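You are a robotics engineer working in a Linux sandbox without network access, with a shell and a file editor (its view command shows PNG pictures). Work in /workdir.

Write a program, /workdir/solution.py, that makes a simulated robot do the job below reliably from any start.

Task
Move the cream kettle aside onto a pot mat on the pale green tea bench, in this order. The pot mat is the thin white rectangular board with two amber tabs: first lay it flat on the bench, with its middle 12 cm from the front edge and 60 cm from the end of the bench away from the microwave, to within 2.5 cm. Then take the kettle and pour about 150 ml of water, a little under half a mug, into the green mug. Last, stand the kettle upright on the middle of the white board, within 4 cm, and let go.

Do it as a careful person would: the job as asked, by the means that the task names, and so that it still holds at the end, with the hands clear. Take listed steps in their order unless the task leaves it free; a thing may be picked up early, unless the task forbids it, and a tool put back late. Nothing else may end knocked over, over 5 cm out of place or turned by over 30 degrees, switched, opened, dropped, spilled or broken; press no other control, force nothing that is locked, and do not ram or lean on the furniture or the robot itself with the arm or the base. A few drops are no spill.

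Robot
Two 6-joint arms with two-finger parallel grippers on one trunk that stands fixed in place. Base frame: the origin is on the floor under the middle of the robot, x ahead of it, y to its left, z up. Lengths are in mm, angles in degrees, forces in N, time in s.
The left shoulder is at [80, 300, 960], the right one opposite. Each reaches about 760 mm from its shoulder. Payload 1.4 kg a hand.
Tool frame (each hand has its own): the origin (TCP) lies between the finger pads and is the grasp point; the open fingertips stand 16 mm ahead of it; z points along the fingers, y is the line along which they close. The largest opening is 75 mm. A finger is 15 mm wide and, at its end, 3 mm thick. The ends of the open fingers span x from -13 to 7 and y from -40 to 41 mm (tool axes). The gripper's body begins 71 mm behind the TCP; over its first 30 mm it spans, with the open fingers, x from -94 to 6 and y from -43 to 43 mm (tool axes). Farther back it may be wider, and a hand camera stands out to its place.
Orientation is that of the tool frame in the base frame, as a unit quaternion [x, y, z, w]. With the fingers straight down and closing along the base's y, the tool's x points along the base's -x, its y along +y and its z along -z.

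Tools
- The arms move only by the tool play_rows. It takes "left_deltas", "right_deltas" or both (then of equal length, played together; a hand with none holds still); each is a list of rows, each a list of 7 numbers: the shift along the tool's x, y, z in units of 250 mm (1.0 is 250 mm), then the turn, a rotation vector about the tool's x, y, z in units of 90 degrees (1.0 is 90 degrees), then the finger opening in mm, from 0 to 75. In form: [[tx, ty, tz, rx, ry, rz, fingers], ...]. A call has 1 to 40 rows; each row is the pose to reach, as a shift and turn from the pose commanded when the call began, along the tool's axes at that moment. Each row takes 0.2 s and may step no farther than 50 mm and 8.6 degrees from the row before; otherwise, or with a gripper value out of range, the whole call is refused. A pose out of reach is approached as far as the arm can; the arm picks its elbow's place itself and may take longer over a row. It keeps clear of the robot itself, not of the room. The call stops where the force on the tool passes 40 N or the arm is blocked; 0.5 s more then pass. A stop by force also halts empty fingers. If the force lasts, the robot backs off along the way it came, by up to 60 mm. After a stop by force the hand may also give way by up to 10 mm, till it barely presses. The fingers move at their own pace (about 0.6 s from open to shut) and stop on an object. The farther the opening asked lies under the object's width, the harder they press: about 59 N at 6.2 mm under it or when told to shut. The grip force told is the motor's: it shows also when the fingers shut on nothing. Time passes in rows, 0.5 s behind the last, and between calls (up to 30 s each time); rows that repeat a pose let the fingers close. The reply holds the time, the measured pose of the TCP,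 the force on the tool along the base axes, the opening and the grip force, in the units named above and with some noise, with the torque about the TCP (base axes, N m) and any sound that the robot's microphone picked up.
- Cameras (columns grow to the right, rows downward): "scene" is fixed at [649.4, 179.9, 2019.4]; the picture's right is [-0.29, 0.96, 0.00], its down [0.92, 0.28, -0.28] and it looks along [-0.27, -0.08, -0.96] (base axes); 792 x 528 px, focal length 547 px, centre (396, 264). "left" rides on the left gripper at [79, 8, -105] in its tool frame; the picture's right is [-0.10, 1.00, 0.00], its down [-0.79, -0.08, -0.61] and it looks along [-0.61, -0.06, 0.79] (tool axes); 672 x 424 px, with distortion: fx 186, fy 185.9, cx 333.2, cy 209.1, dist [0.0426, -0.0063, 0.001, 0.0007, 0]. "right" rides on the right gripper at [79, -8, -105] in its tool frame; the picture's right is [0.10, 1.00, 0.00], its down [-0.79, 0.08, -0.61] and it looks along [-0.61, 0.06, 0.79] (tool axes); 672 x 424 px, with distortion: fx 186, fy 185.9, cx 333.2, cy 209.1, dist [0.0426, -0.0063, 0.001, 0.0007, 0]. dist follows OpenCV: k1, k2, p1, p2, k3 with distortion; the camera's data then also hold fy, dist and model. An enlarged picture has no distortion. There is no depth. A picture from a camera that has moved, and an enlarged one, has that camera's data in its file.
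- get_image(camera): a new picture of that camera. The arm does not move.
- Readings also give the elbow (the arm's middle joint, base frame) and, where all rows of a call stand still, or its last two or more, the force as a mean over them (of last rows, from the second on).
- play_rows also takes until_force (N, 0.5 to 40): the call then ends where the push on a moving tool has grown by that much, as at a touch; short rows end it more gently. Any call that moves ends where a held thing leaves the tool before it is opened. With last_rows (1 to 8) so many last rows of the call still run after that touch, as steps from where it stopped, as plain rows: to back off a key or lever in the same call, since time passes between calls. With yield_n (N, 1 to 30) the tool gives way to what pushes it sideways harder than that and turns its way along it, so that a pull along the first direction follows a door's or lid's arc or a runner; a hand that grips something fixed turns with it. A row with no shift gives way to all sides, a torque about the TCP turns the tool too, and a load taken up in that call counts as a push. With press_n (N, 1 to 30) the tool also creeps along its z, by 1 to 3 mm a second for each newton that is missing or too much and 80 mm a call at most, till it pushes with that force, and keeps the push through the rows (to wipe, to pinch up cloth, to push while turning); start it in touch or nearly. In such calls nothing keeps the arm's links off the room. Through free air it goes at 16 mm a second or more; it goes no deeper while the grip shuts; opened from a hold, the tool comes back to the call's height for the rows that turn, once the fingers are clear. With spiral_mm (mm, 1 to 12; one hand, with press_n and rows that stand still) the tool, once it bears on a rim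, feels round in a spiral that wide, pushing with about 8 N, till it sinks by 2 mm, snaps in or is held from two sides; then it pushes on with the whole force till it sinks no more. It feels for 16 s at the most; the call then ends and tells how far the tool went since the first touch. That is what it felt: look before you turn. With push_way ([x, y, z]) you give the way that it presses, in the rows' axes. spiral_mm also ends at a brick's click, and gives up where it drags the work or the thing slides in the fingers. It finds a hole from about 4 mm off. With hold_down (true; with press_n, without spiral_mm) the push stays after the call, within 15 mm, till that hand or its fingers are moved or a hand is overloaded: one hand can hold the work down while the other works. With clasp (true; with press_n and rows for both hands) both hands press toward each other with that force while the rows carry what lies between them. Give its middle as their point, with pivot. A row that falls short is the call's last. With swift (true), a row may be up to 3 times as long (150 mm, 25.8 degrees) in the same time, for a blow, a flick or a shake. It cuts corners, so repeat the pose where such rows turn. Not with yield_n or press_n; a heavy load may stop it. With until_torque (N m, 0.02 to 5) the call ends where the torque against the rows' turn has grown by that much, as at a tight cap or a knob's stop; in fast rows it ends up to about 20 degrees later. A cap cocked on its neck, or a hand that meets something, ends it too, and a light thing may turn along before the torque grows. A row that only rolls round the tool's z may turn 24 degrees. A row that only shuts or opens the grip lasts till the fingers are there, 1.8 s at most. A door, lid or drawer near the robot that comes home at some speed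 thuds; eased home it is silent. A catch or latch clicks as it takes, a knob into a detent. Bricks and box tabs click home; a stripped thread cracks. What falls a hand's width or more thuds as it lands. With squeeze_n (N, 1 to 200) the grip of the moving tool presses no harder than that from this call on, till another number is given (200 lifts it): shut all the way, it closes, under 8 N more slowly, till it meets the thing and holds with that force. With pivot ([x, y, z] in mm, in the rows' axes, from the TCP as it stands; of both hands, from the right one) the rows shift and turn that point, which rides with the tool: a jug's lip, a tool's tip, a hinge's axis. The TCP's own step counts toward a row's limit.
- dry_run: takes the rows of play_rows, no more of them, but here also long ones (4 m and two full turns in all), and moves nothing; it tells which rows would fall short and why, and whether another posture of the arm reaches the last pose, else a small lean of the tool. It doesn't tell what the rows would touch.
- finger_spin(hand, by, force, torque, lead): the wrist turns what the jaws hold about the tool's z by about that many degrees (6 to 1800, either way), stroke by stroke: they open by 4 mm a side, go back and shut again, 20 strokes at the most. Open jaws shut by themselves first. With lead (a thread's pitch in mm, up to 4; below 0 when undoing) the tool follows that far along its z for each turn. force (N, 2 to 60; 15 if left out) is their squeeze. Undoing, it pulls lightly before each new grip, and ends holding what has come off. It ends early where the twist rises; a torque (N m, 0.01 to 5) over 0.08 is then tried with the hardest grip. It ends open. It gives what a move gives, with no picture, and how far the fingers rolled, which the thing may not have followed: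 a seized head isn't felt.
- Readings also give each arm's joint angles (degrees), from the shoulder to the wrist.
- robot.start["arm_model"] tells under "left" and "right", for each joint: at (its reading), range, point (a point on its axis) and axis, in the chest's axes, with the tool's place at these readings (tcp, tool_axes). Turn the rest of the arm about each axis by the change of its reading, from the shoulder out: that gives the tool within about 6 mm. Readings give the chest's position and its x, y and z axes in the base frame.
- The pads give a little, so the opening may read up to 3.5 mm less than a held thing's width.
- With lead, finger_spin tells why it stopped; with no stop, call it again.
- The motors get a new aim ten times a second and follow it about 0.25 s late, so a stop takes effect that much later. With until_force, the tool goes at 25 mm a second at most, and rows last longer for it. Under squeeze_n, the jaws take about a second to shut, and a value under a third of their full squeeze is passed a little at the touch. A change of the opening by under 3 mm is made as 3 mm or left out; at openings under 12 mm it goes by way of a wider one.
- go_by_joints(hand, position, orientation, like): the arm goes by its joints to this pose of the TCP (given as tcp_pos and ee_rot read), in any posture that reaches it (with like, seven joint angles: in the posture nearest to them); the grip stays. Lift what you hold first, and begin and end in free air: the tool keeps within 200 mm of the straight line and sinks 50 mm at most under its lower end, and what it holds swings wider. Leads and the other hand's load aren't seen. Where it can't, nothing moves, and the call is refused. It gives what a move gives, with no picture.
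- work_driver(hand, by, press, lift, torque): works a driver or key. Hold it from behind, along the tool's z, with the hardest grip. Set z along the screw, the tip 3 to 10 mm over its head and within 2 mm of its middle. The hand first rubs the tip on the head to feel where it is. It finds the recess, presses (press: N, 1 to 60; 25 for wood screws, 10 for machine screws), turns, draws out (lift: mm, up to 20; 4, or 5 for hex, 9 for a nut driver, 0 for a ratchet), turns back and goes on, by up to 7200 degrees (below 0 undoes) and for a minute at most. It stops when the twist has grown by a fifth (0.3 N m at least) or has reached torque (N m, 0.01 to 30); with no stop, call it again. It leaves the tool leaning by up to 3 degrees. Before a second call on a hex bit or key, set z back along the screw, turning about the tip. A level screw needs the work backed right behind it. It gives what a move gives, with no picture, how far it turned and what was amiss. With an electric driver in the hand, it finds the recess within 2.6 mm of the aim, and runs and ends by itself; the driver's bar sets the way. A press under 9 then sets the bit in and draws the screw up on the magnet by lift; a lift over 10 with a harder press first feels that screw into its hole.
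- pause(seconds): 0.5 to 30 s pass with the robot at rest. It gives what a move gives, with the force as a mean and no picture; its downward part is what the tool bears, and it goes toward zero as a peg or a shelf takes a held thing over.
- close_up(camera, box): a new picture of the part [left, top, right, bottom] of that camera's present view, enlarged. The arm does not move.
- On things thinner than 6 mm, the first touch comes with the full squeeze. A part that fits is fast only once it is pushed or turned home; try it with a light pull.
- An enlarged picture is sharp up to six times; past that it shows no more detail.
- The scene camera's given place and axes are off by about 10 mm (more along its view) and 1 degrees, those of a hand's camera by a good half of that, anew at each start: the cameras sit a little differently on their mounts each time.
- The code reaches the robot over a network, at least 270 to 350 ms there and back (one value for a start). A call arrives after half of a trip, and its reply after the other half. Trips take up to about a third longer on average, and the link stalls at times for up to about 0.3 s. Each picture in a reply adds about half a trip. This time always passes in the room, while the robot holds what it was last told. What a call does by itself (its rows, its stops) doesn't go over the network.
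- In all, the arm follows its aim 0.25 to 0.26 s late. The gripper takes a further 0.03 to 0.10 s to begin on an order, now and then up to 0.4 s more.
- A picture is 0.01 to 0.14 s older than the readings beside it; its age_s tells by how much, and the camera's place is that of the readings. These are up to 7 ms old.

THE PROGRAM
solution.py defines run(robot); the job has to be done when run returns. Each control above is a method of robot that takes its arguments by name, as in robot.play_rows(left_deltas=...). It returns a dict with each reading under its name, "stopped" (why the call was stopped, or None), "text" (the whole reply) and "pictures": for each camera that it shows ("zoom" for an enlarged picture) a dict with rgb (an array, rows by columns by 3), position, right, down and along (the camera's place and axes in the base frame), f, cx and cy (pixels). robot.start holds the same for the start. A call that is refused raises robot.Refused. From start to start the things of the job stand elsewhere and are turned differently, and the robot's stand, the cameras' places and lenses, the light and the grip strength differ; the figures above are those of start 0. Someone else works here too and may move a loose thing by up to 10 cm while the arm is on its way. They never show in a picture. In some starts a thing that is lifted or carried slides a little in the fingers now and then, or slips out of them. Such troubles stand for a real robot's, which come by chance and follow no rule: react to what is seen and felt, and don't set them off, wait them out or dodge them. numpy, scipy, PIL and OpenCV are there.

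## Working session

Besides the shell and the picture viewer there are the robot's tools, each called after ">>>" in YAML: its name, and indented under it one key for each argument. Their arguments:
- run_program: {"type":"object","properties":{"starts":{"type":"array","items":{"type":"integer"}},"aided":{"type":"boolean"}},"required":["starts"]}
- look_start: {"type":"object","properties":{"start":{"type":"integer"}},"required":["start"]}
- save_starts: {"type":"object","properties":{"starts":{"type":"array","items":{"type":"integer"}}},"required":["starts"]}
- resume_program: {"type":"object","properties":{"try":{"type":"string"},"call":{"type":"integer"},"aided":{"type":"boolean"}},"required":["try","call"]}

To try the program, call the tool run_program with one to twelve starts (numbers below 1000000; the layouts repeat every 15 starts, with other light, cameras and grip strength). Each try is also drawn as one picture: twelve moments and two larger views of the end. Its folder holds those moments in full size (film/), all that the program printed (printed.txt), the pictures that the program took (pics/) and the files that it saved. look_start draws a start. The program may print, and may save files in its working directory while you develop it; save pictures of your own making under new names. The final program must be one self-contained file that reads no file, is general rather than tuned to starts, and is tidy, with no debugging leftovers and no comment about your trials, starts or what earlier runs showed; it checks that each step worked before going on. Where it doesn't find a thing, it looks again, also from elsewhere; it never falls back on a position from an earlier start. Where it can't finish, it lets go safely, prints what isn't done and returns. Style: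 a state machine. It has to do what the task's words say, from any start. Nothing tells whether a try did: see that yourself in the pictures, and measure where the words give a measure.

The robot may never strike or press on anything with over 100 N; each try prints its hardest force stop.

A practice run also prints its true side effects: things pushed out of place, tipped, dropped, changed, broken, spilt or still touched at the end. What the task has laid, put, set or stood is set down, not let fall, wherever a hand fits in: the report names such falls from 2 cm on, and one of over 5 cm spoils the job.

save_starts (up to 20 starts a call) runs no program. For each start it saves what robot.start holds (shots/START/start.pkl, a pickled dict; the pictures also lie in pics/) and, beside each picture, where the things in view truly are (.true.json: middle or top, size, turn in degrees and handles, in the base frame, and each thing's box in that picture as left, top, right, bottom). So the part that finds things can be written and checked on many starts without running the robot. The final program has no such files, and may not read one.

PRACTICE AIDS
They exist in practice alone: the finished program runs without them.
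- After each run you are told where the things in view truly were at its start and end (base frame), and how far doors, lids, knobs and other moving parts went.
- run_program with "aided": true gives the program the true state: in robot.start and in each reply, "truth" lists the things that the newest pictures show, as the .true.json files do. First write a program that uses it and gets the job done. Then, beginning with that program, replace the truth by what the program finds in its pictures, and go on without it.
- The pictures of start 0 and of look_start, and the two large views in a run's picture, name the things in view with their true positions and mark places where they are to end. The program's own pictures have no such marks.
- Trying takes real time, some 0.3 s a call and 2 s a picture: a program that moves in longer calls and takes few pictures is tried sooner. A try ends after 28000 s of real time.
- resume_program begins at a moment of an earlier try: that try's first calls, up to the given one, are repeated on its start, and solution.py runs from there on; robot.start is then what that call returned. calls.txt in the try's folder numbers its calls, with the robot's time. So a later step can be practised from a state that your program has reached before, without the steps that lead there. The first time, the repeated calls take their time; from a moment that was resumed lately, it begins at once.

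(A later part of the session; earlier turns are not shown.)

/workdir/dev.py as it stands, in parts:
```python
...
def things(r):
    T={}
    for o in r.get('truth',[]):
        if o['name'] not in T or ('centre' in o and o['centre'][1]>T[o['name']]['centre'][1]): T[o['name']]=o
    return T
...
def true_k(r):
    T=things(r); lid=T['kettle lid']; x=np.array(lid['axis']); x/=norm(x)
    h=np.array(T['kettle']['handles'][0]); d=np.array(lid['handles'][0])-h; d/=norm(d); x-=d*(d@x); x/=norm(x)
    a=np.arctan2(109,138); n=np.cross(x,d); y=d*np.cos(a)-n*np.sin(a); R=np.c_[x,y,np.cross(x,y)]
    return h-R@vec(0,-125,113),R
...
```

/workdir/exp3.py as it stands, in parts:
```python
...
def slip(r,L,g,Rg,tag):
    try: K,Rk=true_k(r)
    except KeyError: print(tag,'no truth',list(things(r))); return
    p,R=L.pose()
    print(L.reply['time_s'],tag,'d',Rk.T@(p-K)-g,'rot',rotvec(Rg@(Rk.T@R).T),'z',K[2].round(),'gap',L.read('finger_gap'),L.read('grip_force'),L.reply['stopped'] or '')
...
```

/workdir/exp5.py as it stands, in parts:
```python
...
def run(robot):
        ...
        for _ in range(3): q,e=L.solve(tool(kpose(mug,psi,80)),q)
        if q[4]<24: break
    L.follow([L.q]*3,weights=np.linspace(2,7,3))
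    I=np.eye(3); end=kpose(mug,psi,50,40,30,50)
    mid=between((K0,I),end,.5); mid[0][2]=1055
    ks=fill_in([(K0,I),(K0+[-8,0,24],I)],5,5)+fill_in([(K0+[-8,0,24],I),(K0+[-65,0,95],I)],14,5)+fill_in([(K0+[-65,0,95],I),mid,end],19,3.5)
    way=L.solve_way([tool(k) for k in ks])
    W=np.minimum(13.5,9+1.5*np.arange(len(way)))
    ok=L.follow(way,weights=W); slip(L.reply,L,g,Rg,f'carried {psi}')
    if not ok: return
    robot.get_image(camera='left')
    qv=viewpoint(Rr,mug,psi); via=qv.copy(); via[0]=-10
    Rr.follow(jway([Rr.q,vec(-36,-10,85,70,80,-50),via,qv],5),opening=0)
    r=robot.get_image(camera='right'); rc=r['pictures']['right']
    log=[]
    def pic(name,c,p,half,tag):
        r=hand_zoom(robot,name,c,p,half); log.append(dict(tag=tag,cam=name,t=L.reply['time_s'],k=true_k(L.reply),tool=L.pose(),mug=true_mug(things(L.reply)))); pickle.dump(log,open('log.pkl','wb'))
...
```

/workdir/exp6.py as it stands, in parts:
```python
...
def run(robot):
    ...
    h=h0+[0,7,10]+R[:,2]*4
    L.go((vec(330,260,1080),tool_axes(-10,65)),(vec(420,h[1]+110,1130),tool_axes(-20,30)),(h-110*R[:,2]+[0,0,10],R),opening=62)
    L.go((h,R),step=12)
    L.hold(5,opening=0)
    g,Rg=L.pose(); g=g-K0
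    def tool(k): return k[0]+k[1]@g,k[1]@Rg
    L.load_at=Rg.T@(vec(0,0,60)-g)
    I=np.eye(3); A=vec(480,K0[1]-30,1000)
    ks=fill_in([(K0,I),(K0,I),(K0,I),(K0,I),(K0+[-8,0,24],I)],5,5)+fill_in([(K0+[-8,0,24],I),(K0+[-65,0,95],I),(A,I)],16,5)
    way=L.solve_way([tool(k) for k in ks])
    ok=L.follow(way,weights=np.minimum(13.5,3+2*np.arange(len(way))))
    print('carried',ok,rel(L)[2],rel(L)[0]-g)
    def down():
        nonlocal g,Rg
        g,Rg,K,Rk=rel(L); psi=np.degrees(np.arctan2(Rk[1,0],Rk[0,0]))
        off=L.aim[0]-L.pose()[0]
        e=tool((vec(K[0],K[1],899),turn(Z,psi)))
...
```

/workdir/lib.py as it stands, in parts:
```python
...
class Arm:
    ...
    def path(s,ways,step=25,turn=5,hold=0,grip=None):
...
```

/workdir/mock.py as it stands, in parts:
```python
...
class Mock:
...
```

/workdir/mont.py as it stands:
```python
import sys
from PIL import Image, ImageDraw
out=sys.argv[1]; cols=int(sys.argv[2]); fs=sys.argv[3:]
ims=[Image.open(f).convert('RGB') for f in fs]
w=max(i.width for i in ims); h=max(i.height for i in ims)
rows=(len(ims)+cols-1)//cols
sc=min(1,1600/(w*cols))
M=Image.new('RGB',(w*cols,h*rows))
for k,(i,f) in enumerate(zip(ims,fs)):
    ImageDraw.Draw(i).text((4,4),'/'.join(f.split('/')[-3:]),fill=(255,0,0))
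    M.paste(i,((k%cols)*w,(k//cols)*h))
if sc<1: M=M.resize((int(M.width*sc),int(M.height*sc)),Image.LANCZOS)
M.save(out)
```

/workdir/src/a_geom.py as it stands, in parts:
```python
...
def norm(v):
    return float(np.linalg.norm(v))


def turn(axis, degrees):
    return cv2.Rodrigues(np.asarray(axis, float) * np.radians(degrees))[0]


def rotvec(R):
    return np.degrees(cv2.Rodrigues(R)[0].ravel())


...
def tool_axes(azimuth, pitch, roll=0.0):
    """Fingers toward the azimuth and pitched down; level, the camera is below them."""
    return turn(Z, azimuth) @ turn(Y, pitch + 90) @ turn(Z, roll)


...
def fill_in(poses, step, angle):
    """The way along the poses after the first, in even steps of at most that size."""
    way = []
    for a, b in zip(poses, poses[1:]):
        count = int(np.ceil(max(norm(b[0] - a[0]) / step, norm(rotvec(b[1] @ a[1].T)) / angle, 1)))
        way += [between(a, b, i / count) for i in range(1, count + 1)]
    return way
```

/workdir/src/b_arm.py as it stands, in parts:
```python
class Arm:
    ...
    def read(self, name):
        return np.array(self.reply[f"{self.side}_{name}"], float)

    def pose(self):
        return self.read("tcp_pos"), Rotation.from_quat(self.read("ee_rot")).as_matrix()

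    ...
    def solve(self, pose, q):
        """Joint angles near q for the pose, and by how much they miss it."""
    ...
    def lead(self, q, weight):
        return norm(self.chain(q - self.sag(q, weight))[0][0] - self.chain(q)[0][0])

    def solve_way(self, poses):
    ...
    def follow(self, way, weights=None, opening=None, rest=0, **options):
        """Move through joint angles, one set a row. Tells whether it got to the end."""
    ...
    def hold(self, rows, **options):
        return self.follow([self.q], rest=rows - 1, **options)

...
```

View /workdir/tmp/m2.png

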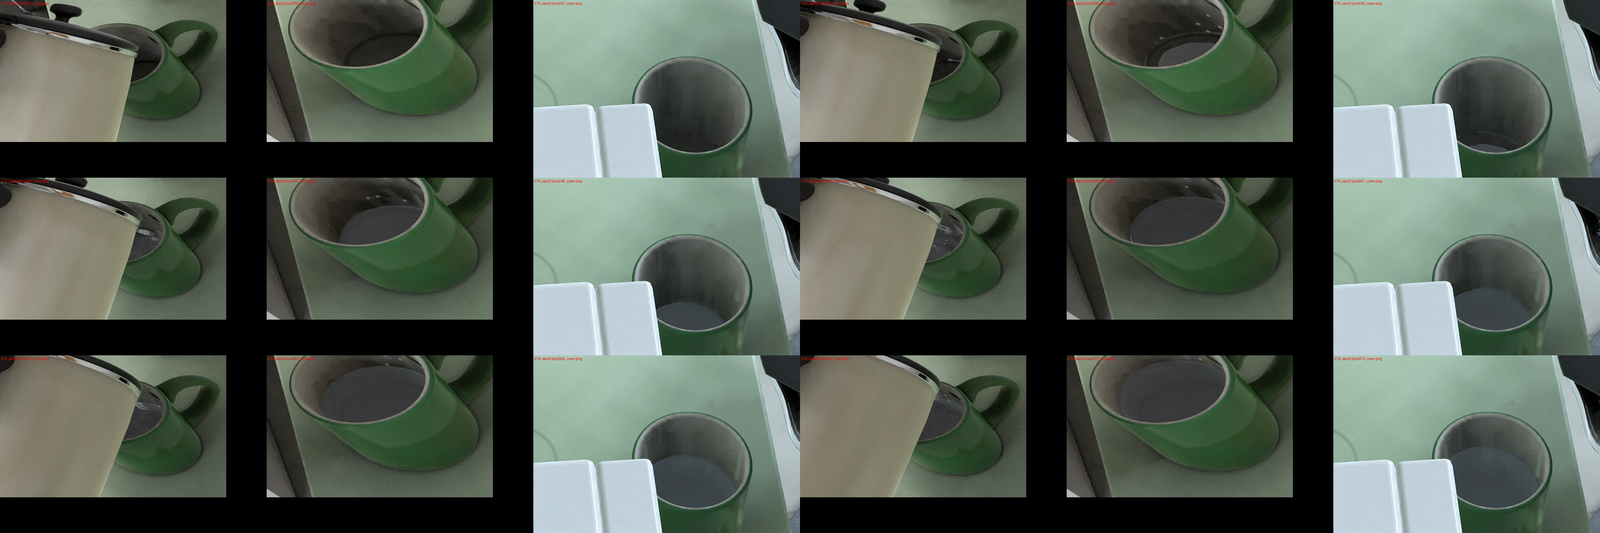

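```bash
cd /workdir && ls runs/019_start13/film | head -20; python3 mont.py tmp/m.png 2 runs/019_start13/pics/010_left.png $(ls runs/019_start13/pics/*_left.png | sed -n 5p) $(ls runs/019_start13/film/* | sed -n 3p) runs/019_start2/pics/010_left.png; cat runs/019_start13/calls.txt | sed -n 5,12p;  cat runs/019_start2/calls.txt | sed -n 5,12p
```

```text
00_0s.png
01_11s.png
02_24s.png
03_41s.png
04_47s.png
05_59s.png
06_66s.png
07_77s.png
08_82s.png
09_94s.png
10_100s.png
11_107s.png
5 8.5 s get_image
6 11.2 s play_rows
7 13.5 s play_rows
8 13.9 s get_image
9 15.6 s play_rows
10 23.7 s play_rows
11 24.0 s get_image
12 34.0 s play_rows
5 8.4 s get_image
6 11.0 s play_rows
7 13.1 s play_rows
8 13.5 s get_image
9 15.1 s play_rows
10 23.0 s play_rows
11 23.4 s get_image
12 33.5 s play_rows
```

View /workdir/tmp/m.png

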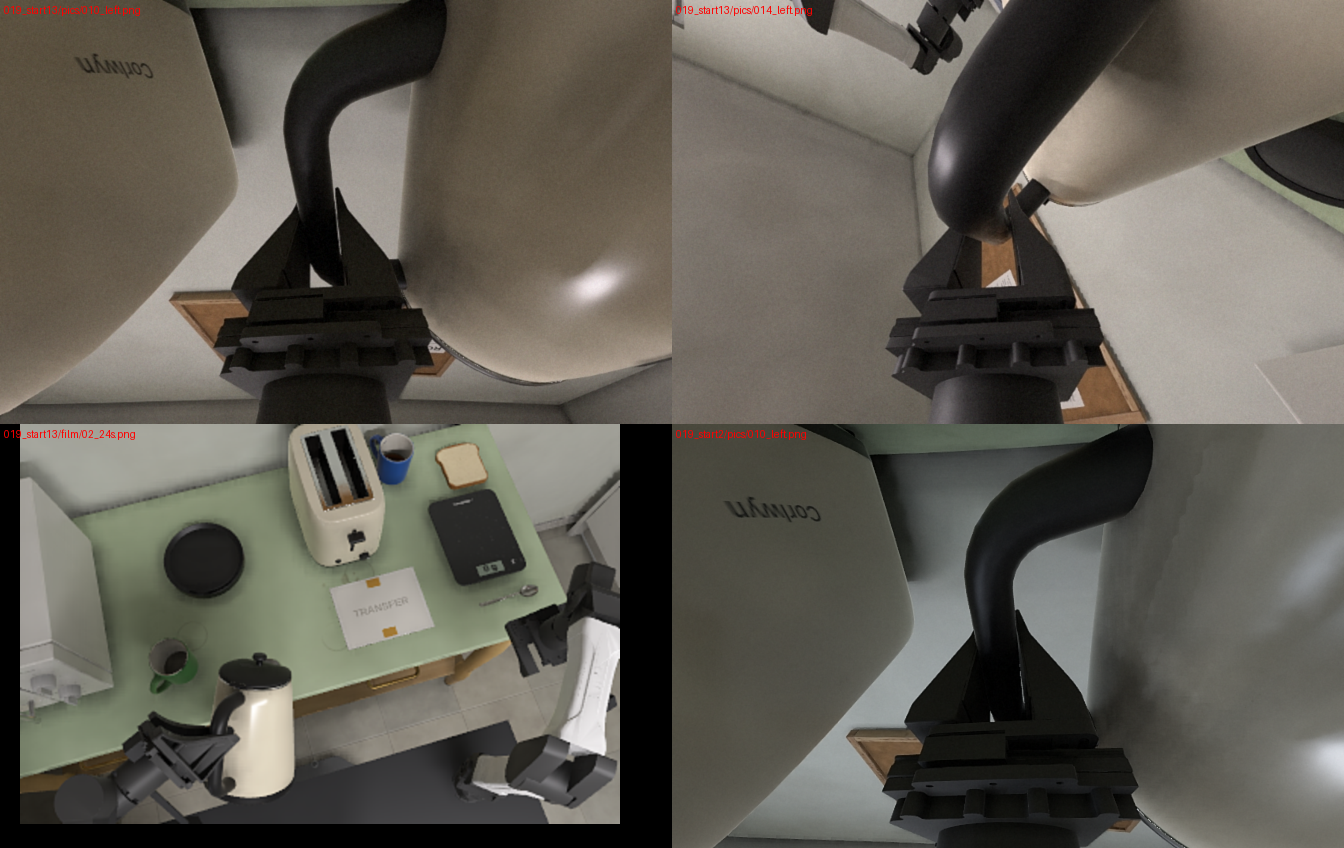

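```bash
cd /workdir && cat >> dev.py <<'EOF'
def ticket(name):
    for i in range(1000):
        try: os.mkdir(f'/workdir/tmp/ticket_{name}_{i}'); return i
        except FileExistsError: pass
def extra(r): return [l[:200] for l in r['text'].split('\n') if not l.startswith(('left_','right_','chest','time_s','left joints','right joints'))] or ''
EOF
python3 - <<'EOF'
s=open('/workdir/exp5.py').read()
a=s.index("    ok=L.follow(way,weights=W)")
s=s[:a]+"""    n=[10,14,18,23,28,40][ticket('a')]
    print(n,len(way),ks[min(n,len(ks))-1][0],rotvec(ks[min(n,len(ks))-1][1]))
    ok=L.follow(way[:n],weights=W[:n]); slip(L.reply,L,g,Rg,f'carried {psi}')
"""
open('/workdir/solution.py','w').write(s)
EOF
```

```text
(no output)
```

>>> run_program:
  starts: [13,13,13,13,13,13]
  aided: true

```text
start 13: the program ran to its end; ended at 19 s after 10 calls; force stops 0; side effects: kettle is still touched; picture: runs/020_start13/film.png
truly, at the start (base frame, mm): place mat blank middle [472.0, -237.0, 902.0], turned -90.0 degrees; tea bench top [608.0, 100.0, 900.0], turned -90.0 degrees; kettle middle [688.0, 87.0, 1014.0], turned -90.0 degrees; mug middle [447.0, 234.0, 947.0], turned 135.0 degrees; microwave power dial middle [438.0, 417.0, 1094.0], turned to 180.0 degrees (shut 0.0, open 180.0); teaspoon middle [417.0, -520.0, 907.0], turned -90.0 degrees; kitchen scale tare button middle [489.0, -555.0, 919.0], slid to -0.0 (shut 0.0, open 2.0); tea bench first drawer middle [511.0, 430.0, 797.0], slid to 0.0 (shut 0.0, open 320.0); kitchen scale middle [575.0, -500.0, 909.0], turned -90.0 degrees; microwave door middle [466.0, 646.0, 1041.0], turned to 0.0 degrees (shut 0.0, open 100.0); kettle switch middle [591.0, 63.0, 938.0], turned to 0.0 degrees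 (shut 0.0, open 14.0); tea bench second drawer middle [511.0, -230.0, 797.0], slid to 0.0 (shut 0.0, open 320.0); toaster browning dial middle [587.0, -230.0, 938.0], turned to 100.0 degrees (shut 0.0, open 250.0); kettle lid middle [689.0, 115.0, 1115.0], turned to -0.0 degrees (shut 0.0, open 82.0); kettle base middle [688.0, 118.0, 911.0], turned -90.0 degrees
truly, at the end (base frame, mm): place mat blank middle [472.0, -237.0, 902.0], turned -90.0 degrees; tea bench top [608.0, 100.0, 900.0], turned -90.0 degrees; kettle middle [678.0, 82.0, 1030.0], turned -115.0 degrees; mug middle [447.0, 234.0, 947.0], turned 135.0 degrees; kettle lid middle [714.0, 101.0, 1126.0], turned to -0.0 degrees (shut 0.0, open 82.0); kettle switch middle [566.0, 105.0, 980.0], turned to 0.0 degrees (shut 0.0, open 14.0); kettle base middle [688.0, 118.0, 911.0], turned -90.0 degrees; toaster lever middle [696.0, -200.0, 1026.0], slid to -0.0 (shut 0.0, open 76.0); toaster cancel button middle [590.0, -170.0, 938.0], slid to -0.0 (shut 0.0, open 2.0); toaster middle [727.0, -200.0, 995.0], turned -90.0 degrees; teaspoon middle [417.0, -520.0, 907.0], turned -90.0 degrees; toaster browning dial middle [587.0, -230.0, 938.0], turned to 100.0 degrees (shut 0.0, open 250.0); kitchen scale tare button middle [489.0, -555.0, 919.0], slid to -0.0 (shut 0.0, open 2.0); kitchen scale middle [575.0, -500.0, 909.0], turned -90.0 degrees; tea bench second drawer middle [511.0, -230.0, 797.0], slid to 0.0 (shut 0.0, open 320.0); mug middle [816.0, -360.0, 947.0], turned 30.0 degrees
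truly, parts that move: microwave power dial turns from 0 (shut) to 180 (open) degrees: 180 at the start, 180 to 180 on the way, 180 at the end; kitchen scale tare button slides from 0 (shut) to 2 (open) mm: -0 at the start, -0 to -0 on the way, -0 at the end; tea bench first drawer slides from 0 (shut) to 320 (open) mm: 0 at the start, 0 to 0 on the way, 0 at the end; microwave door turns from 0 (shut) to 100 (open) degrees: 0 at the start, 0 to 0 on the way, 0 at the end; kettle switch turns from 0 (shut) to 14 (open) degrees: 0 at the start, 0 to 0 on the way, 0 at the end; tea bench second drawer slides from 0 (shut) to 320 (open) mm: 0 at the start, 0 to 0 on the way, 0 at the end; toaster browning dial turns from 0 (shut) to 250 (open) degrees: 100 at the start, 100 to 100 on the way, 100 at the end; kettle lid turns from 0 (shut) to 82 (open) degrees: -0 at the start, -0 to -0 on the way, -0 at the end
10 36 [647.4 118.  980.6] [0. 0. 0.]
   >> 18.9 ['stops so far: 1', 'stopped in row 10 (left hand): the arm was blocked; the commanded pose is now the measured one']
18.9 carried -60 d [-10.1   6.8  14. ] rot [ -2.2   7.5 -25.8] z 934.0 gap 22.1 57.9 stopped in row 10 (left hand): the arm was blocked; the commanded pose is now the measured one
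```

```bash
cd /workdir && sed -n 1,40p runs/016_start13/solution.py | cut -c1-200; cat runs/016_start13/calls.txt | head; grep -n "carried\|preload" runs/011_start13/printed.txt runs/010_start13/printed.txt runs/009_start13/printed.txt| cut -c1-250;  grep -n "W=\|follow" runs/012_start13/solution.py runs/011_start13/solution.py
```

```text
import sys; sys.path.insert(0,'/workdir')
from dev import *
from exp1 import kpose
from exp3 import slip
DEPTH=4; UP=10
def run(robot):
    s=robot.start; T=things(s)
    L=Arm(robot,'left')
    h0=np.array(T['kettle']['handles'][0]); K0=h0+[0,125,-113]
    mug=true_mug(T)
    R=tool_axes(0,5,-4)
    h=h0+[0,7,UP]+R[:,2]*DEPTH
    L.go((vec(330,260,1080),tool_axes(-10,65)),(vec(420,h[1]+110,1130),tool_axes(-20,30)),(h-110*R[:,2]+[0,0,10],R),opening=62)
    L.go((h,R),step=12)
    L.hold(5,opening=0)
    g,Rg=L.pose(); g=g-K0
    def tool(k): return k[0]+k[1]@g,k[1]@Rg
    L.load_at=Rg.T@(vec(0,0,60)-g)
    for psi in range(-20,-90,-2):
        q=np.array([0,-20,120,0,40,60.])
        for _ in range(3): q,e=L.solve(tool(kpose(mug,psi,75)),q)
        if q[4]<26: break
    L.follow([L.q]*3,weights=np.linspace(2,7,3))
    I=np.eye(3); end=kpose(mug,psi,45)
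    mid=between((K0,I),end,.55); mid[0][2]=1045
    ks=fill_in([(K0,I),(K0+[-8,0,24],I)],5,5)+fill_in([(K0+[-8,0,24],I),(K0+[-65,0,95],I)],14,5)+fill_in([(K0+[-65,0,95],I),mid,end],18,3.2)
    way=L.solve_way([tool(k) for k in ks])
    W=np.minimum(13.5,9+1.5*np.arange(len(way)))
    ok=L.follow(way,weights=W); slip(L.reply,L,g,Rg,f'carried {psi}')
    if not ok: return
    for th in (55,65,55,45,35,45,55,65):
        L.go(tool(kpose(mug,psi,th,up=15)),angle=3); slip(L.reply,L,g,Rg,th)
    robot.get_image(camera='left')
1 5.4 s play_rows
2 8.3 s play_rows
3 10.6 s play_rows
4 12.1 s play_rows
5 20.4 s play_rows
6 22.1 s play_rows
7 23.8 s play_rows
8 25.5 s play_rows
9 27.2 s play_rows
10 28.9 s play_rows
runs/011_start13/printed.txt:7:[preload] t=12.9 p=[ 691.1    0.7 1038.5] err=[ 0.1 -0.3  5.5] dR=[ 0.8 -0.3 -0.6] F=[ -7.9   5.  -11.1] gap=22.8 lead=90 q=[ 32.2  52.3  55.7 -12.4 121.5   6.1] dq=[-0.  -0.3 -0.3  0.3 -0.6 -1. ] trim=[0. 0. 0. 0. 0. 0
runs/011_start13/printed.txt:9:[carried] t=21.3 p=[ 254.1  100.7 1148. ] err=[-4.2 -0.4  5.6] dR=[ 0.3 -2.  -0.9] F=[ 3.6 -3.  -5.8] gap=22.8 lead=77 q=[ 14.6 -45.1 137.4   2.3  40.1  36.5] dq=[ 0.3 -0.7 -0.7  0.4 -0.6 -1.2] trim=[0. 0. 0. 0. 0. 0.] 
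runs/010_start13/printed.txt:10:[carried] t=19.9 p=[ 472.6  -49.8 1105.4] err=[ 2.4 -1.7 -5.5] dR=[2.  0.6 0.1] F=[4.3, -6.1, -10.2] M=[-1.22, 0.1, 0.0] gap=23.1 gf=58.1
runs/009_start13/printed.txt:10:[carried] t=19.8 p=[ 471.3  -50.  1102.6] err=[ 1.2 -1.8 -6.6] dR=[ 2.5  0.6 -0. ] F=[3.9, -6.7, -9.9] M=[-1.19, 0.15, 0.0] gap=23.1 gf=57.7
runs/012_start13/solution.py:33:    L.follow([L.q]*3,weights=np.linspace(2,7,3)); show(L,'preload')
runs/012_start13/solution.py:38:    W=np.minimum(13.5,9+1.5*np.arange(len(way)))
runs/012_start13/solution.py:39:    ok=L.follow(way,weights=W); show(L,'carried')
runs/011_start13/solution.py:38:    u,v=c['cx']+c['f']*x,c['cy']+c['f']*y; h=half*c['f']/z; H,W=c['rgb'].shape[:2]
runs/011_start13/solution.py:59:    L.follow([L.q]*5,weights=np.linspace(2,9.5,5)); show(L,'preload')
runs/011_start13/solution.py:64:    W=np.minimum(13.5,10.5+np.arange(len(way)))
runs/011_start13/solution.py:65:    ok=L.follow(way,weights=W); show(L,'carried')
runs/011_start13/solution.py:72:    Rr.follow(jway([Rr.q,vec(-36,-10,85,70,80,-50),via,qv])); show(Rr,'view')
```

View /workdir/runs/020_start13/film.png

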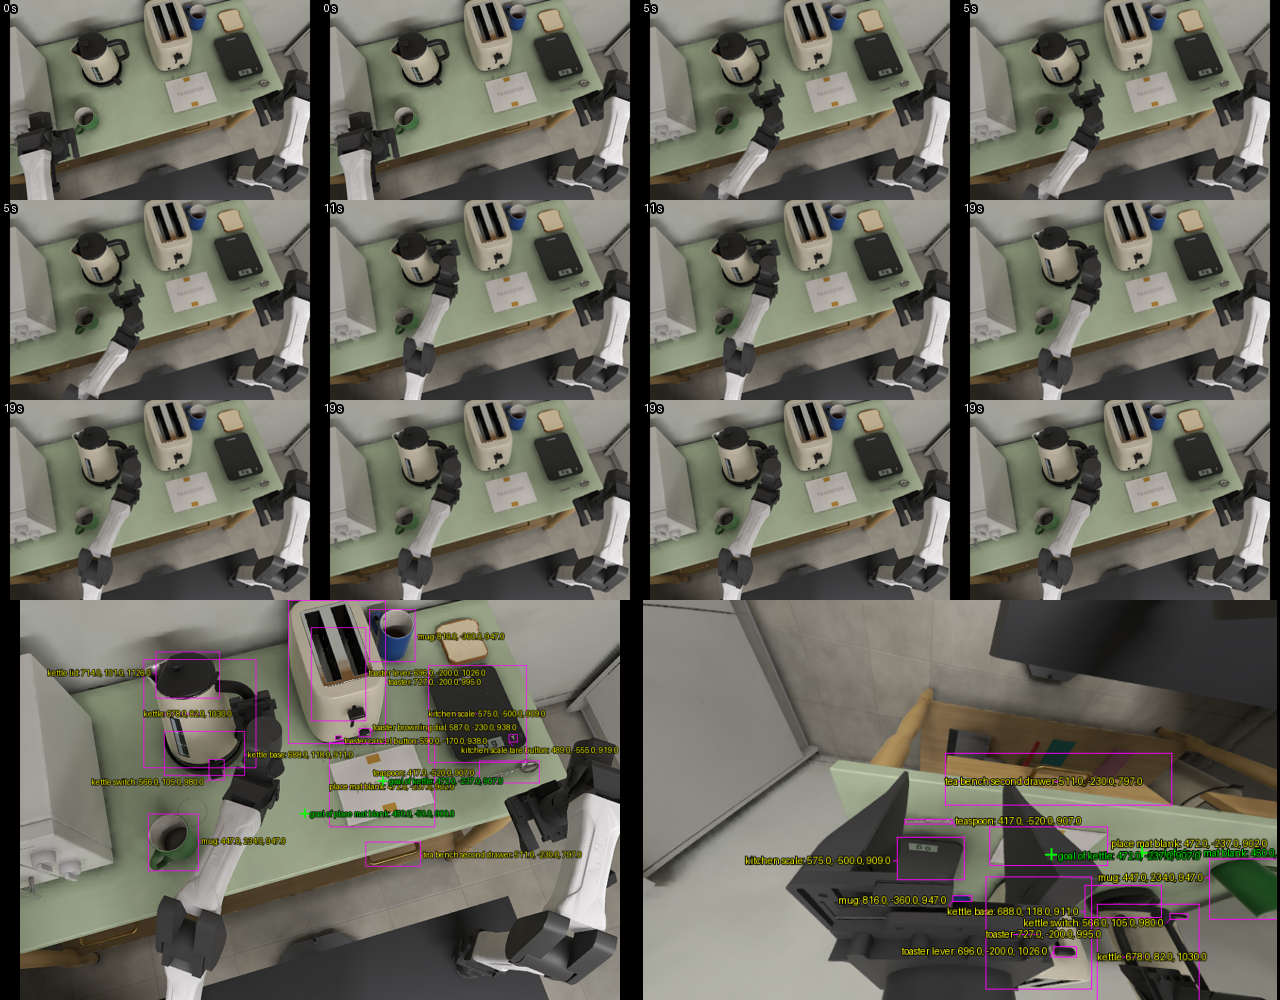

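```bash
cd /workdir && cat > exp7.py <<'EOF'
import sys; sys.path.insert(0,'/workdir')
from dev import *
def rel(L):
    K,Rk=true_k(L.reply); p,R=L.pose(); return Rk.T@(p-K),Rk.T@R,K,Rk
def f(v): return '('+','.join(f'{x:.0f}' for x in v)+')'
def run(robot):
    s=robot.start; T=things(s)
    L=Arm(robot,'left')
    h0=np.array(T['kettle']['handles'][0]); K0=h0+[0,125,-113]
    R=tool_axes(0,5,-4)
    h=h0+[0,7,3]+R[:,2]*19
    L.go((vec(330,260,1080),tool_axes(-10,65)),(vec(420,h[1]+110,1130),tool_axes(-20,30)),(h-110*R[:,2]+[0,0,10],R),opening=62)
    L.go((h,R),step=12)
    L.hold(5,opening=0)
    g,Rg,K,Rk=rel(L)
    def tool(k): return k[0]+k[1]@g,k[1]@Rg
    def log(tag):
        g1,Rg1,K,Rk=rel(L); print(f'{L.reply["time_s"]} {tag} z{K[2]:.0f} d{f(g1-g)} r{f(rotvec(Rg@Rg1.T))} {L.reply["stopped"] or ""}',end=' | ')
    L.load_at=Rg.T@(vec(0,0,60)-g)
    I=np.eye(3); A=vec(470,K0[1]-50,1000)
    L.follow([L.q]*3,weights=np.linspace(2,7,3)); log('pre')
    ks=fill_in([(K0,I),(K0+[-8,0,24],I)],5,5)+fill_in([(K0+[-8,0,24],I),(K0+[-65,0,95],I),(A,turn(Z,5))],14,5)
    way=L.solve_way([tool(k) for k in ks])
    ok=L.follow(way,weights=np.minimum(13.5,9+1.5*np.arange(len(way)))); log('carried'); print()
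    def down():
        nonlocal g,Rg
        g,Rg,K,Rk=rel(L); psi=np.degrees(np.arctan2(Rk[1,0],Rk[0,0]))
        e=tool((vec(A[0],A[1],899),turn(Z,5)))
        way=L.solve_way(fill_in([L.aim,e],10,2)); n=len(way)
        L.follow(way+way[-1:]*6,weights=np.r_[[L.weight]*n,np.linspace(L.weight*.8,0,6)])
        L.hold(4,opening=62,squeeze_n=200)
        L.go((L.aim[0]-70*L.aim[1][:,2],L.aim[1]))
    for rep in range(2):
        if L.read('finger_gap')<10: return
        down()
        _,_,K,Rk=rel(L)
        if Rk[2,2]<.98: print('tipped'); break
        R=Rk@turn(X,-4)@tool_axes(0,5,0)
        h=K+Rk@vec(0,-121,116)+R[:,2]*19
        L.go((h-90*R[:,2],R)); L.go((h,R),step=14)
        L.hold(5,opening=0)
        g,Rg,K,Rk=rel(L); L.load_at=Rg.T@(vec(0,0,60)-g)
        p,R=L.aim
        way=L.solve_way([(p,R)]*4+fill_in([(p,R),(p+[0,0,15],R)],6,5))
        ok=L.follow(way,weights=np.minimum(13.5,3+2*np.arange(len(way)))); log('lift')
        for d in ([0,0,30],[0,0,50],[0,0,80],[-30,0,110],[-70,20,110],[0,0,110],[0,0,25]):
            L.go((p+d,R),step=14); log('')
        print()
    g,Rg,K,Rk=rel(L)
    for n in (40,32,28,24,20,16):
        L.hold(2,squeeze_n=n); log(f'F{L.read("grip_force"):.0f}')
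        if rel(L)[2][2]<908: break
EOF
cp exp7.py solution.py
```

```text
(no output)
```

>>> run_program:
  starts: [13,1]
  aided: true

```text
start 13: the program crashed; ended at 18 s after 5 calls; force stops 0; side effects: kettle is still touched; kettle doesn't lie flat; picture: runs/021_start13/film.png
truly, at the start (base frame, mm): place mat blank middle [472.0, -237.0, 902.0], turned -90.0 degrees; tea bench top [608.0, 100.0, 900.0], turned -90.0 degrees; kettle middle [688.0, 87.0, 1014.0], turned -90.0 degrees; mug middle [447.0, 234.0, 947.0], turned 135.0 degrees; microwave power dial middle [438.0, 417.0, 1094.0], turned to 180.0 degrees (shut 0.0, open 180.0); teaspoon middle [417.0, -520.0, 907.0], turned -90.0 degrees; kitchen scale tare button middle [489.0, -555.0, 919.0], slid to -0.0 (shut 0.0, open 2.0); tea bench first drawer middle [511.0, 430.0, 797.0], slid to 0.0 (shut 0.0, open 320.0); kitchen scale middle [575.0, -500.0, 909.0], turned -90.0 degrees; microwave door middle [466.0, 646.0, 1041.0], turned to 0.0 degrees (shut 0.0, open 100.0); kettle switch middle [591.0, 63.0, 938.0], turned to 0.0 degrees (shut 0.0, open 14.0); tea bench second drawer middle [511.0, -230.0, 797.0], slid to 0.0 (shut 0.0, open 320.0); toaster browning dial middle [587.0, -230.0, 938.0], turned to 100.0 degrees (shut 0.0, open 250.0); kettle lid middle [689.0, 115.0, 1115.0], turned to -0.0 degrees (shut 0.0, open 82.0); kettle base middle [688.0, 118.0, 911.0], turned -90.0 degrees
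truly, at the end (base frame, mm): place mat blank middle [472.0, -237.0, 902.0], turned -90.0 degrees; kettle middle [515.0, 21.0, 1055.0], turned -123.0 degrees; mug middle [447.0, 234.0, 947.0], turned 135.0 degrees; kettle lid middle [573.0, 39.0, 1140.0], turned to -0.0 degrees (shut 0.0, open 82.0); kettle switch middle [400.0, 59.0, 1026.0], turned to -0.0 degrees (shut 0.0, open 14.0); toaster cancel button middle [590.0, -170.0, 938.0], slid to -0.0 (shut 0.0, open 2.0); teaspoon middle [417.0, -520.0, 907.0], turned -90.0 degrees; toaster browning dial middle [587.0, -230.0, 938.0], turned to 100.0 degrees (shut 0.0, open 250.0); toaster lever middle [696.0, -200.0, 1026.0], slid to -0.0 (shut 0.0, open 76.0); kitchen scale tare button middle [489.0, -555.0, 919.0], slid to -0.0 (shut 0.0, open 2.0); toaster middle [727.0, -200.0, 995.0], turned -90.0 degrees; kettle base middle [688.0, 118.0, 911.0], turned -90.0 degrees; tea bench second drawer middle [511.0, -230.0, 797.0], slid to 0.0 (shut 0.0, open 320.0); kitchen scale middle [575.0, -500.0, 909.0], turned -90.0 degrees
truly, parts that move: microwave power dial turns from 0 (shut) to 180 (open) degrees: 180 at the start, 180 to 180 on the way, 180 at the end; kitchen scale tare button slides from 0 (shut) to 2 (open) mm: -0 at the start, -0 to -0 on the way, -0 at the end; tea bench first drawer slides from 0 (shut) to 320 (open) mm: 0 at the start, 0 to 0 on the way, 0 at the end; microwave door turns from 0 (shut) to 100 (open) degrees: 0 at the start, 0 to 0 on the way, 0 at the end; kettle switch turns from 0 (shut) to 14 (open) degrees: 0 at the start, 0 to 0 on the way, -0 at the end; tea bench second drawer slides from 0 (shut) to 320 (open) mm: 0 at the start, 0 to 0 on the way, 0 at the end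; toaster browning dial turns from 0 (shut) to 250 (open) degrees: 100 at the start, 100 to 100 on the way, 100 at the end; kettle lid turns from 0 (shut) to 82 (open) degrees: -0 at the start, -0 to -0 on the way, -0 at the end
12.0 pre z916 d(1,1,3) r(-0,0,-0)  | 17.9 carried z960 d(-9,14,18) r(-10,21,-40)  | 
Traceback (most recent call last):
  File "solution.py", line 35, in run
    down()
    ~~~~^^
  File "solution.py", line 29, in down
    way=L.solve_way(fill_in([L.aim,e],10,2)); n=len(way)
  File "/workdir/src/b_arm.py", line 73, in solve_way
    raise Trouble(f"the {self.side} arm does not reach {np.round(pose[0])}")
dev.Trouble: the left arm does not reach [ 494.  -43. 1062.]

start 1: the program ran to its end; ended at 76 s after 39 calls; force stops 0; side effects: kettle is still touched; picture: runs/021_start1/film.png
truly, at the start (base frame, mm): place mat blank middle [446.0, -35.0, 902.0], turned -90.0 degrees; tea bench top [608.0, 250.0, 900.0], turned -90.0 degrees; kettle middle [688.0, 237.0, 1014.0], turned -90.0 degrees; mug middle [474.0, 459.0, 947.0], turned 50.0 degrees; teaspoon middle [370.0, -340.0, 907.0], turned -90.0 degrees; kitchen scale tare button middle [442.0, -375.0, 919.0], slid to -0.0 (shut 0.0, open 2.0); microwave timer dial middle [438.0, 566.0, 997.0], turned to 0.0 degrees (shut 0.0, open 300.0); microwave power dial middle [438.0, 566.0, 1094.0], turned to 180.0 degrees (shut 0.0, open 180.0); kettle switch middle [591.0, 213.0, 938.0], turned to 0.0 degrees (shut 0.0, open 14.0); kitchen scale middle [528.0, -320.0, 909.0], turned -90.0 degrees; toaster cancel button middle [543.0, 10.0, 938.0], slid to -0.0 (shut 0.0, open 2.0); kettle lid middle [689.0, 265.0, 1115.0], turned to -0.0 degrees (shut 0.0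, open 82.0); kettle base middle [688.0, 268.0, 911.0], turned -90.0 degrees; tea bench first drawer middle [511.0, 580.0, 797.0], slid to 0.0 (shut 0.0, open 320.0); toaster browning dial middle [540.0, -50.0, 938.0], turned to 100.0 degrees (shut 0.0, open 250.0)
truly, at the end (base frame, mm): place mat blank middle [446.0, -35.0, 902.0], turned -90.0 degrees; tea bench top [608.0, 250.0, 900.0], turned -90.0 degrees; kettle middle [465.0, 195.0, 1008.0], turned -83.0 degrees; mug middle [474.0, 459.0, 947.0], turned 50.0 degrees; kettle lid middle [472.0, 232.0, 1106.0], turned to -0.0 degrees (shut 0.0, open 82.0); toaster cancel button middle [543.0, 10.0, 938.0], slid to -0.0 (shut 0.0, open 2.0); kettle switch middle [366.0, 155.0, 944.0], turned to -0.0 degrees (shut 0.0, open 14.0); toaster browning dial middle [540.0, -50.0, 938.0], turned to 100.0 degrees (shut 0.0, open 250.0); toaster lever middle [649.0, -20.0, 1026.0], slid to -0.0 (shut 0.0, open 76.0); teaspoon middle [370.0, -340.0, 907.0], turned -90.0 degrees; toaster middle [680.0, -20.0, 995.0], turned -90.0 degrees; kitchen scale tare button middle [442.0, -375.0, 919.0], slid to -0.0 (shut 0.0, open 2.0); kettle base middle [688.0, 268.0, 911.0], turned -90.0 degrees; tea bench second drawer middle [511.0, -80.0, 797.0], slid to 0.0 (shut 0.0, open 320.0); kitchen scale middle [528.0, -320.0, 909.0], turned -90.0 degrees; mug middle [768.0, -180.0, 947.0], turned 30.0 degrees
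truly, parts that move: kitchen scale tare button slides from 0 (shut) to 2 (open) mm: -0 at the start, -0 to -0 on the way, -0 at the end; microwave timer dial turns from 0 (shut) to 300 (open) degrees: 0 at the start, 0 to 0 on the way, 0 at the end; microwave power dial turns from 0 (shut) to 180 (open) degrees: 180 at the start, 180 to 180 on the way, 180 at the end; kettle switch turns from 0 (shut) to 14 (open) degrees: 0 at the start, 0 to 0 on the way, -0 at the end; toaster cancel button slides from 0 (shut) to 2 (open) mm: -0 at the start, -0 to -0 on the way, -0 at the end; kettle lid turns from 0 (shut) to 82 (open) degrees: -0 at the start, -0 to -0 on the way, -0 at the end; tea bench first drawer slides from 0 (shut) to 320 (open) mm: 0 at the start, 0 to 0 on the way, 0 at the end; toaster browning dial turns from 0 (shut) to 250 (open) degrees: 100 at the start, 100 to 100 on the way, 100 at the end
11.7 pre z916 d(0,1,3) r(-1,0,-0)  | 17.5 carried z1000 d(0,-2,3) r(-1,-0,0)  | 
32.4 lift z909 d(0,1,4) r(-1,1,0)  | 33.6  z924 d(0,1,3) r(-1,0,-0)  | 34.8  z945 d(0,1,3) r(-1,0,-0)  | 36.3  z974 d(-1,-0,4) r(-0,1,0)  | 37.9  z1003 d(-1,-1,3) r(-1,1,0)  | 39.5  z1001 d(-1,-0,4) r(-1,3,-1)  | 41.5  z1003 d(1,2,4) r(-1,3,-1)  | 43.7  z917 d(0,1,5) r(-1,3,-1)  | 
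57.4 lift z909 d(0,0,4) r(-0,1,-0)  | 58.5  z924 d(-1,1,4) r(-0,0,0)  | 59.7  z944 d(0,1,4) r(-1,1,-0)  | 61.1  z973 d(-0,1,4) r(-0,0,-0)  | 62.7  z1002 d(-1,-1,4) r(-0,0,0)  | 64.3  z1003 d(-1,-1,3) r(-1,0,1)  | 66.3  z1004 d(0,1,3) r(-0,0,-0)  | 68.5  z916 d(0,1,6) r(-1,4,-1)  | 
69.7 F32 z916 d(-1,0,-0) r(-0,-0,0)  | 70.9 F33 z916 d(-1,0,-0) r(-0,-0,0)  | 72.0 F27 z915 d(-1,0,-1) r(-0,-0,0)  | 73.2 F27 z915 d(-1,0,-1) r(-0,-0,0)  | 74.4 F23 z914 d(-1,-0,1) r(-0,-0,1)  | 76.1 F16 z909 d(-1,1,2) r(-3,2,-0)  |
```

```bash
cd /workdir && python3 - <<'EOF'
s=open('/workdir/exp7.py').read()
s=s.replace("    L.follow([L.q]*3,weights=np.linspace(2,7,3)); log('pre')\n","")
s=s.replace("ks=fill_in([(K0,I),(K0+[-8,0,24],I)],5,5)","ks=fill_in([(K0,I),(K0,I),(K0,I),(K0,I),(K0+[-8,0,24],I)],5,5)").replace("np.minimum(13.5,9+1.5*np.arange(len(way)))","np.minimum(13.5,3+2*np.arange(len(way)))")
s=s.replace("        if L.read('finger_gap')<10: return\n","        if L.read('finger_gap')<10 or norm(rotvec(Rg@rel(L)[1].T))>15: return\n")
open('/workdir/solution.py','w').write(s)
EOF
```

```text
(no output)
```

>>> run_program:
  starts: [13]
  aided: true

```text
start 13: the program ran to its end; ended at 17 s after 4 calls; force stops 0; side effects: kettle base was pushed out of place; kettle is still touched; kettle doesn't lie flat; picture: runs/022_start13/film.png
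truly, at the start (base frame, mm): place mat blank middle [472.0, -237.0, 902.0], turned -90.0 degrees; tea bench top [608.0, 100.0, 900.0], turned -90.0 degrees; kettle middle [688.0, 87.0, 1014.0], turned -90.0 degrees; mug middle [447.0, 234.0, 947.0], turned 135.0 degrees; microwave power dial middle [438.0, 417.0, 1094.0], turned to 180.0 degrees (shut 0.0, open 180.0); teaspoon middle [417.0, -520.0, 907.0], turned -90.0 degrees; kitchen scale tare button middle [489.0, -555.0, 919.0], slid to -0.0 (shut 0.0, open 2.0); tea bench first drawer middle [511.0, 430.0, 797.0], slid to 0.0 (shut 0.0, open 320.0); kitchen scale middle [575.0, -500.0, 909.0], turned -90.0 degrees; microwave door middle [466.0, 646.0, 1041.0], turned to 0.0 degrees (shut 0.0, open 100.0); kettle switch middle [591.0, 63.0, 938.0], turned to 0.0 degrees (shut 0.0, open 14.0); tea bench second drawer middle [511.0, -230.0, 797.0], slid to 0.0 (shut 0.0, open 320.0); toaster browning dial middle [587.0, -230.0, 938.0], turned to 100.0 degrees (shut 0.0, open 250.0); kettle lid middle [689.0, 115.0, 1115.0], turned to -0.0 degrees (shut 0.0, open 82.0); kettle base middle [688.0, 118.0, 911.0], turned -90.0 degrees
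truly, at the end (base frame, mm): place mat blank middle [472.0, -237.0, 902.0], turned -90.0 degrees; kettle middle [537.0, 9.0, 1052.0], turned -142.0 degrees; mug middle [447.0, 234.0, 947.0], turned 135.0 degrees; kettle lid middle [609.0, 23.0, 1127.0], turned to -0.0 degrees (shut 0.0, open 82.0); kettle switch middle [436.0, 77.0, 1026.0], turned to -0.0 degrees (shut 0.0, open 14.0); teaspoon middle [417.0, -520.0, 907.0], turned -90.0 degrees; toaster cancel button middle [590.0, -170.0, 938.0], slid to -0.0 (shut 0.0, open 2.0); toaster lever middle [696.0, -200.0, 1026.0], slid to -0.0 (shut 0.0, open 76.0); toaster browning dial middle [587.0, -230.0, 938.0], turned to 100.0 degrees (shut 0.0, open 250.0); kettle base middle [636.0, 86.0, 911.0], turned -108.0 degrees; kitchen scale tare button middle [489.0, -555.0, 919.0], slid to -0.0 (shut 0.0, open 2.0); toaster middle [727.0, -200.0, 995.0], turned -90.0 degrees; kitchen scale middle [575.0, -500.0, 909.0], turned -90.0 degrees; tea bench second drawer middle [511.0, -230.0, 797.0], slid to 0.0 (shut 0.0, open 320.0)
truly, parts that move: microwave power dial turns from 0 (shut) to 180 (open) degrees: 180 at the start, 180 to 180 on the way, 180 at the end; kitchen scale tare button slides from 0 (shut) to 2 (open) mm: -0 at the start, -0 to -0 on the way, -0 at the end; tea bench first drawer slides from 0 (shut) to 320 (open) mm: 0 at the start, 0 to 0 on the way, 0 at the end; microwave door turns from 0 (shut) to 100 (open) degrees: 0 at the start, 0 to 0 on the way, 0 at the end; kettle switch turns from 0 (shut) to 14 (open) degrees: 0 at the start, 0 to 0 on the way, -0 at the end; tea bench second drawer slides from 0 (shut) to 320 (open) mm: 0 at the start, 0 to 0 on the way, 0 at the end;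 toaster browning dial turns from 0 (shut) to 250 (open) degrees: 100 at the start, 100 to 100 on the way, 100 at the end; kettle lid turns from 0 (shut) to 82 (open) degrees: -0 at the start, -0 to -0 on the way, -0 at the end
17.1 carried z955 d(-18,9,20) r(-20,26,-63)  |
```

```bash
cd /workdir && python3 - <<'EOF'
import sys; sys.path.insert(0,'/workdir')
from dev import *
import mock
m=mock.Mock(0); L=Arm(m,'left')
print(m.start['arm_model']['left']['range'])
for by in (100,250):
 for pitch in (5,0):
  for up in (0,30,60,90):
    R=turn(X,-4)@tool_axes(0,pitch); h=vec(688,by+18-118,1032)+R[:,2]*19
    L.load_at=R.T@(vec(688,by+18,976)-h)
    q=vec(-20,60,100,0,60,0)
    for _ in range(4): q,e=L.solve((h+[0,0,up],R),q)
    sag=L.sag(q,14)
    print(by,pitch,up,q,round(e,1),'led',q-sag,'torque',sag*L.STIFFNESS,round(L.lead(q,14)))
EOF
python3 - <<'EOF'
from PIL import Image
im=Image.open('/workdir/runs/019_start2/film/02_23s.png') if False else None
EOF
ls runs/019_start2/film
```

```text
[[-148.0, 173.0], [-88.0, 118.0], [0.0, 0.0], [2.0, 175.0], [-88.0, 88.0], [2.0, 178.0], [-118.0, 118.0]]
100 5 0 [ 31.4  57.5  47.7  -9.3 120.9   7. ] 0.0 led [ 31.4  51.3  43.8 -20.2 122.3  -2.2] torque [ 0.   8.6  5.4  1.9 -0.2  1.6] 147
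100 5 30 [ 31.4  58.   39.9  -2.  120.9   7. ] 0.0 led [ 31.4  51.8  36.  -12.9 122.3  -2.2] torque [ 0.   8.6  5.4  1.9 -0.2  1.6] 147
100 5 60 [ 31.4  61.9  25.4   8.5 120.9   7. ] 0.0 led [ 31.4  55.7  21.6  -2.4 122.3  -2.2] torque [ 0.   8.6  5.3  1.9 -0.2  1.6] 146
100 5 90 [ 31.4  66.2  18.   19.9 120.9   7. ] 15.2 led [ 31.4  60.2  14.4  10.5 124.2  -2.6] torque [ 0.   8.4  5.   1.6 -0.6  1.7] 135
100 0 0 [ 31.7  56.6  53.8 -20.4 121.7   4. ] 0.0 led [ 31.7  50.5  49.9 -31.6 121.7  -5.2] torque [0.  8.5 5.5 1.9 0.  1.6] 148
100 0 30 [ 31.7  56.   48.2 -14.2 121.7   4. ] 0.0 led [ 31.7  49.9  44.3 -25.3 121.7  -5.2] torque [0.  8.5 5.5 1.9 0.  1.6] 149
100 0 60 [ 31.7  56.7  40.   -6.7 121.7   4. ] 0.0 led [ 31.7  50.6  36.1 -17.8 121.7  -5.2] torque [0.  8.5 5.4 1.9 0.  1.6] 149
100 0 90 [ 31.7  61.3  24.3   4.5 121.7   4. ] 0.0 led [ 31.7  55.1  20.5  -6.7 121.7  -5.2] torque [0.  8.5 5.3 1.9 0.  1.6] 148
250 5 0 [ 16.7  40.   79.1 -23.9 106.3   5.5] 0.0 led [ 16.7  34.1  74.9 -38.2 107.4  -3.7] torque [ 0.   8.3  5.9  2.5 -0.2  1.6] 161
250 5 30 [ 16.7  38.5  74.8 -18.  106.3   5.5] 0.0 led [ 16.7  32.5  70.5 -32.3 107.4  -3.7] torque [ 0.   8.3  6.   2.5 -0.2  1.6] 161
250 5 60 [ 16.7  37.6  69.3 -11.7 106.3   5.5] 0.0 led [ 16.7  31.7  65.  -26.  107.4  -3.7] torque [ 0.   8.3  6.   2.5 -0.2  1.6] 162
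250 5 90 [ 16.7  37.7  62.4  -4.9 106.3   5.5] 0.0 led [ 16.7  31.7  58.1 -19.1 107.4  -3.7] torque [ 0.   8.3  6.   2.5 -0.2  1.6] 162
250 0 0 [ 17.   40.4  83.  -33.5 107.    4. ] 0.0 led [ 17.   34.5  78.8 -48.  107.   -5.2] torque [0.  8.3 5.9 2.5 0.  1.6] 161
250 0 30 [ 17.   38.4  79.4 -27.8 107.    4. ] 0.0 led [ 17.   32.5  75.1 -42.3 107.   -5.2] torque [0.  8.3 6.  2.5 0.  1.6] 163
250 0 60 [ 17.   37.   74.7 -21.7 107.    4. ] 0.0 led [ 17.   31.1  70.4 -36.3 107.   -5.2] torque [0.  8.3 6.  2.5 0.  1.6] 164
250 0 90 [ 17.   36.4  68.9 -15.3 107.    4. ] 0.0 led [ 17.   30.5  64.5 -29.8 107.   -5.2] torque [0.  8.3 6.1 2.5 0.  1.6] 164
00_0s.png
01_5s.png
02_23s.png
03_34s.png
04_39s.png
05_52s.png
06_59s.png
07_71s.png
08_77s.png
09_82s.png
10_94s.png
11_98s.png
```

```bash
cd /workdir && python3 - <<'EOF'
s=open('/workdir/exp7.py').read()
s=s.replace("R=tool_axes(0,5,-4)\n    h=h0+[0,7,3]","R=tool_axes(0,2,-4)\n    h=h0+[0,7,7]")
s=s.replace("ks=fill_in([(K0,I),(K0+[-8,0,24],I)],5,5)+fill_in([(K0+[-8,0,24],I),(K0+[-65,0,95],I),(A,turn(Z,5))],14,5)",
"ks=fill_in([(K0,I),(K0+[0,0,40],I)],5,5)+fill_in([(K0+[0,0,40],I),(K0+[0,0,68],I),(K0+[-12,0,80],I)],7,5)+fill_in([(K0+[-12,0,80],I),(K0+[-65,0,95],I),(A,turn(Z,5))],14,5)")
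s=s.replace("range(2)","range(0)")
s=s[:s.index("    g,Rg,K,Rk=rel(L)\n    for n in")]
s+="""    for d in ([-40,0,0],[-40,0,-50],[0,0,-50],[0,0,0]):
        L.go(tool((A+d,turn(Z,5))),step=14); log('')
"""
open('/workdir/solution.py','w').write(s)
EOF
```

```text
(no output)
```

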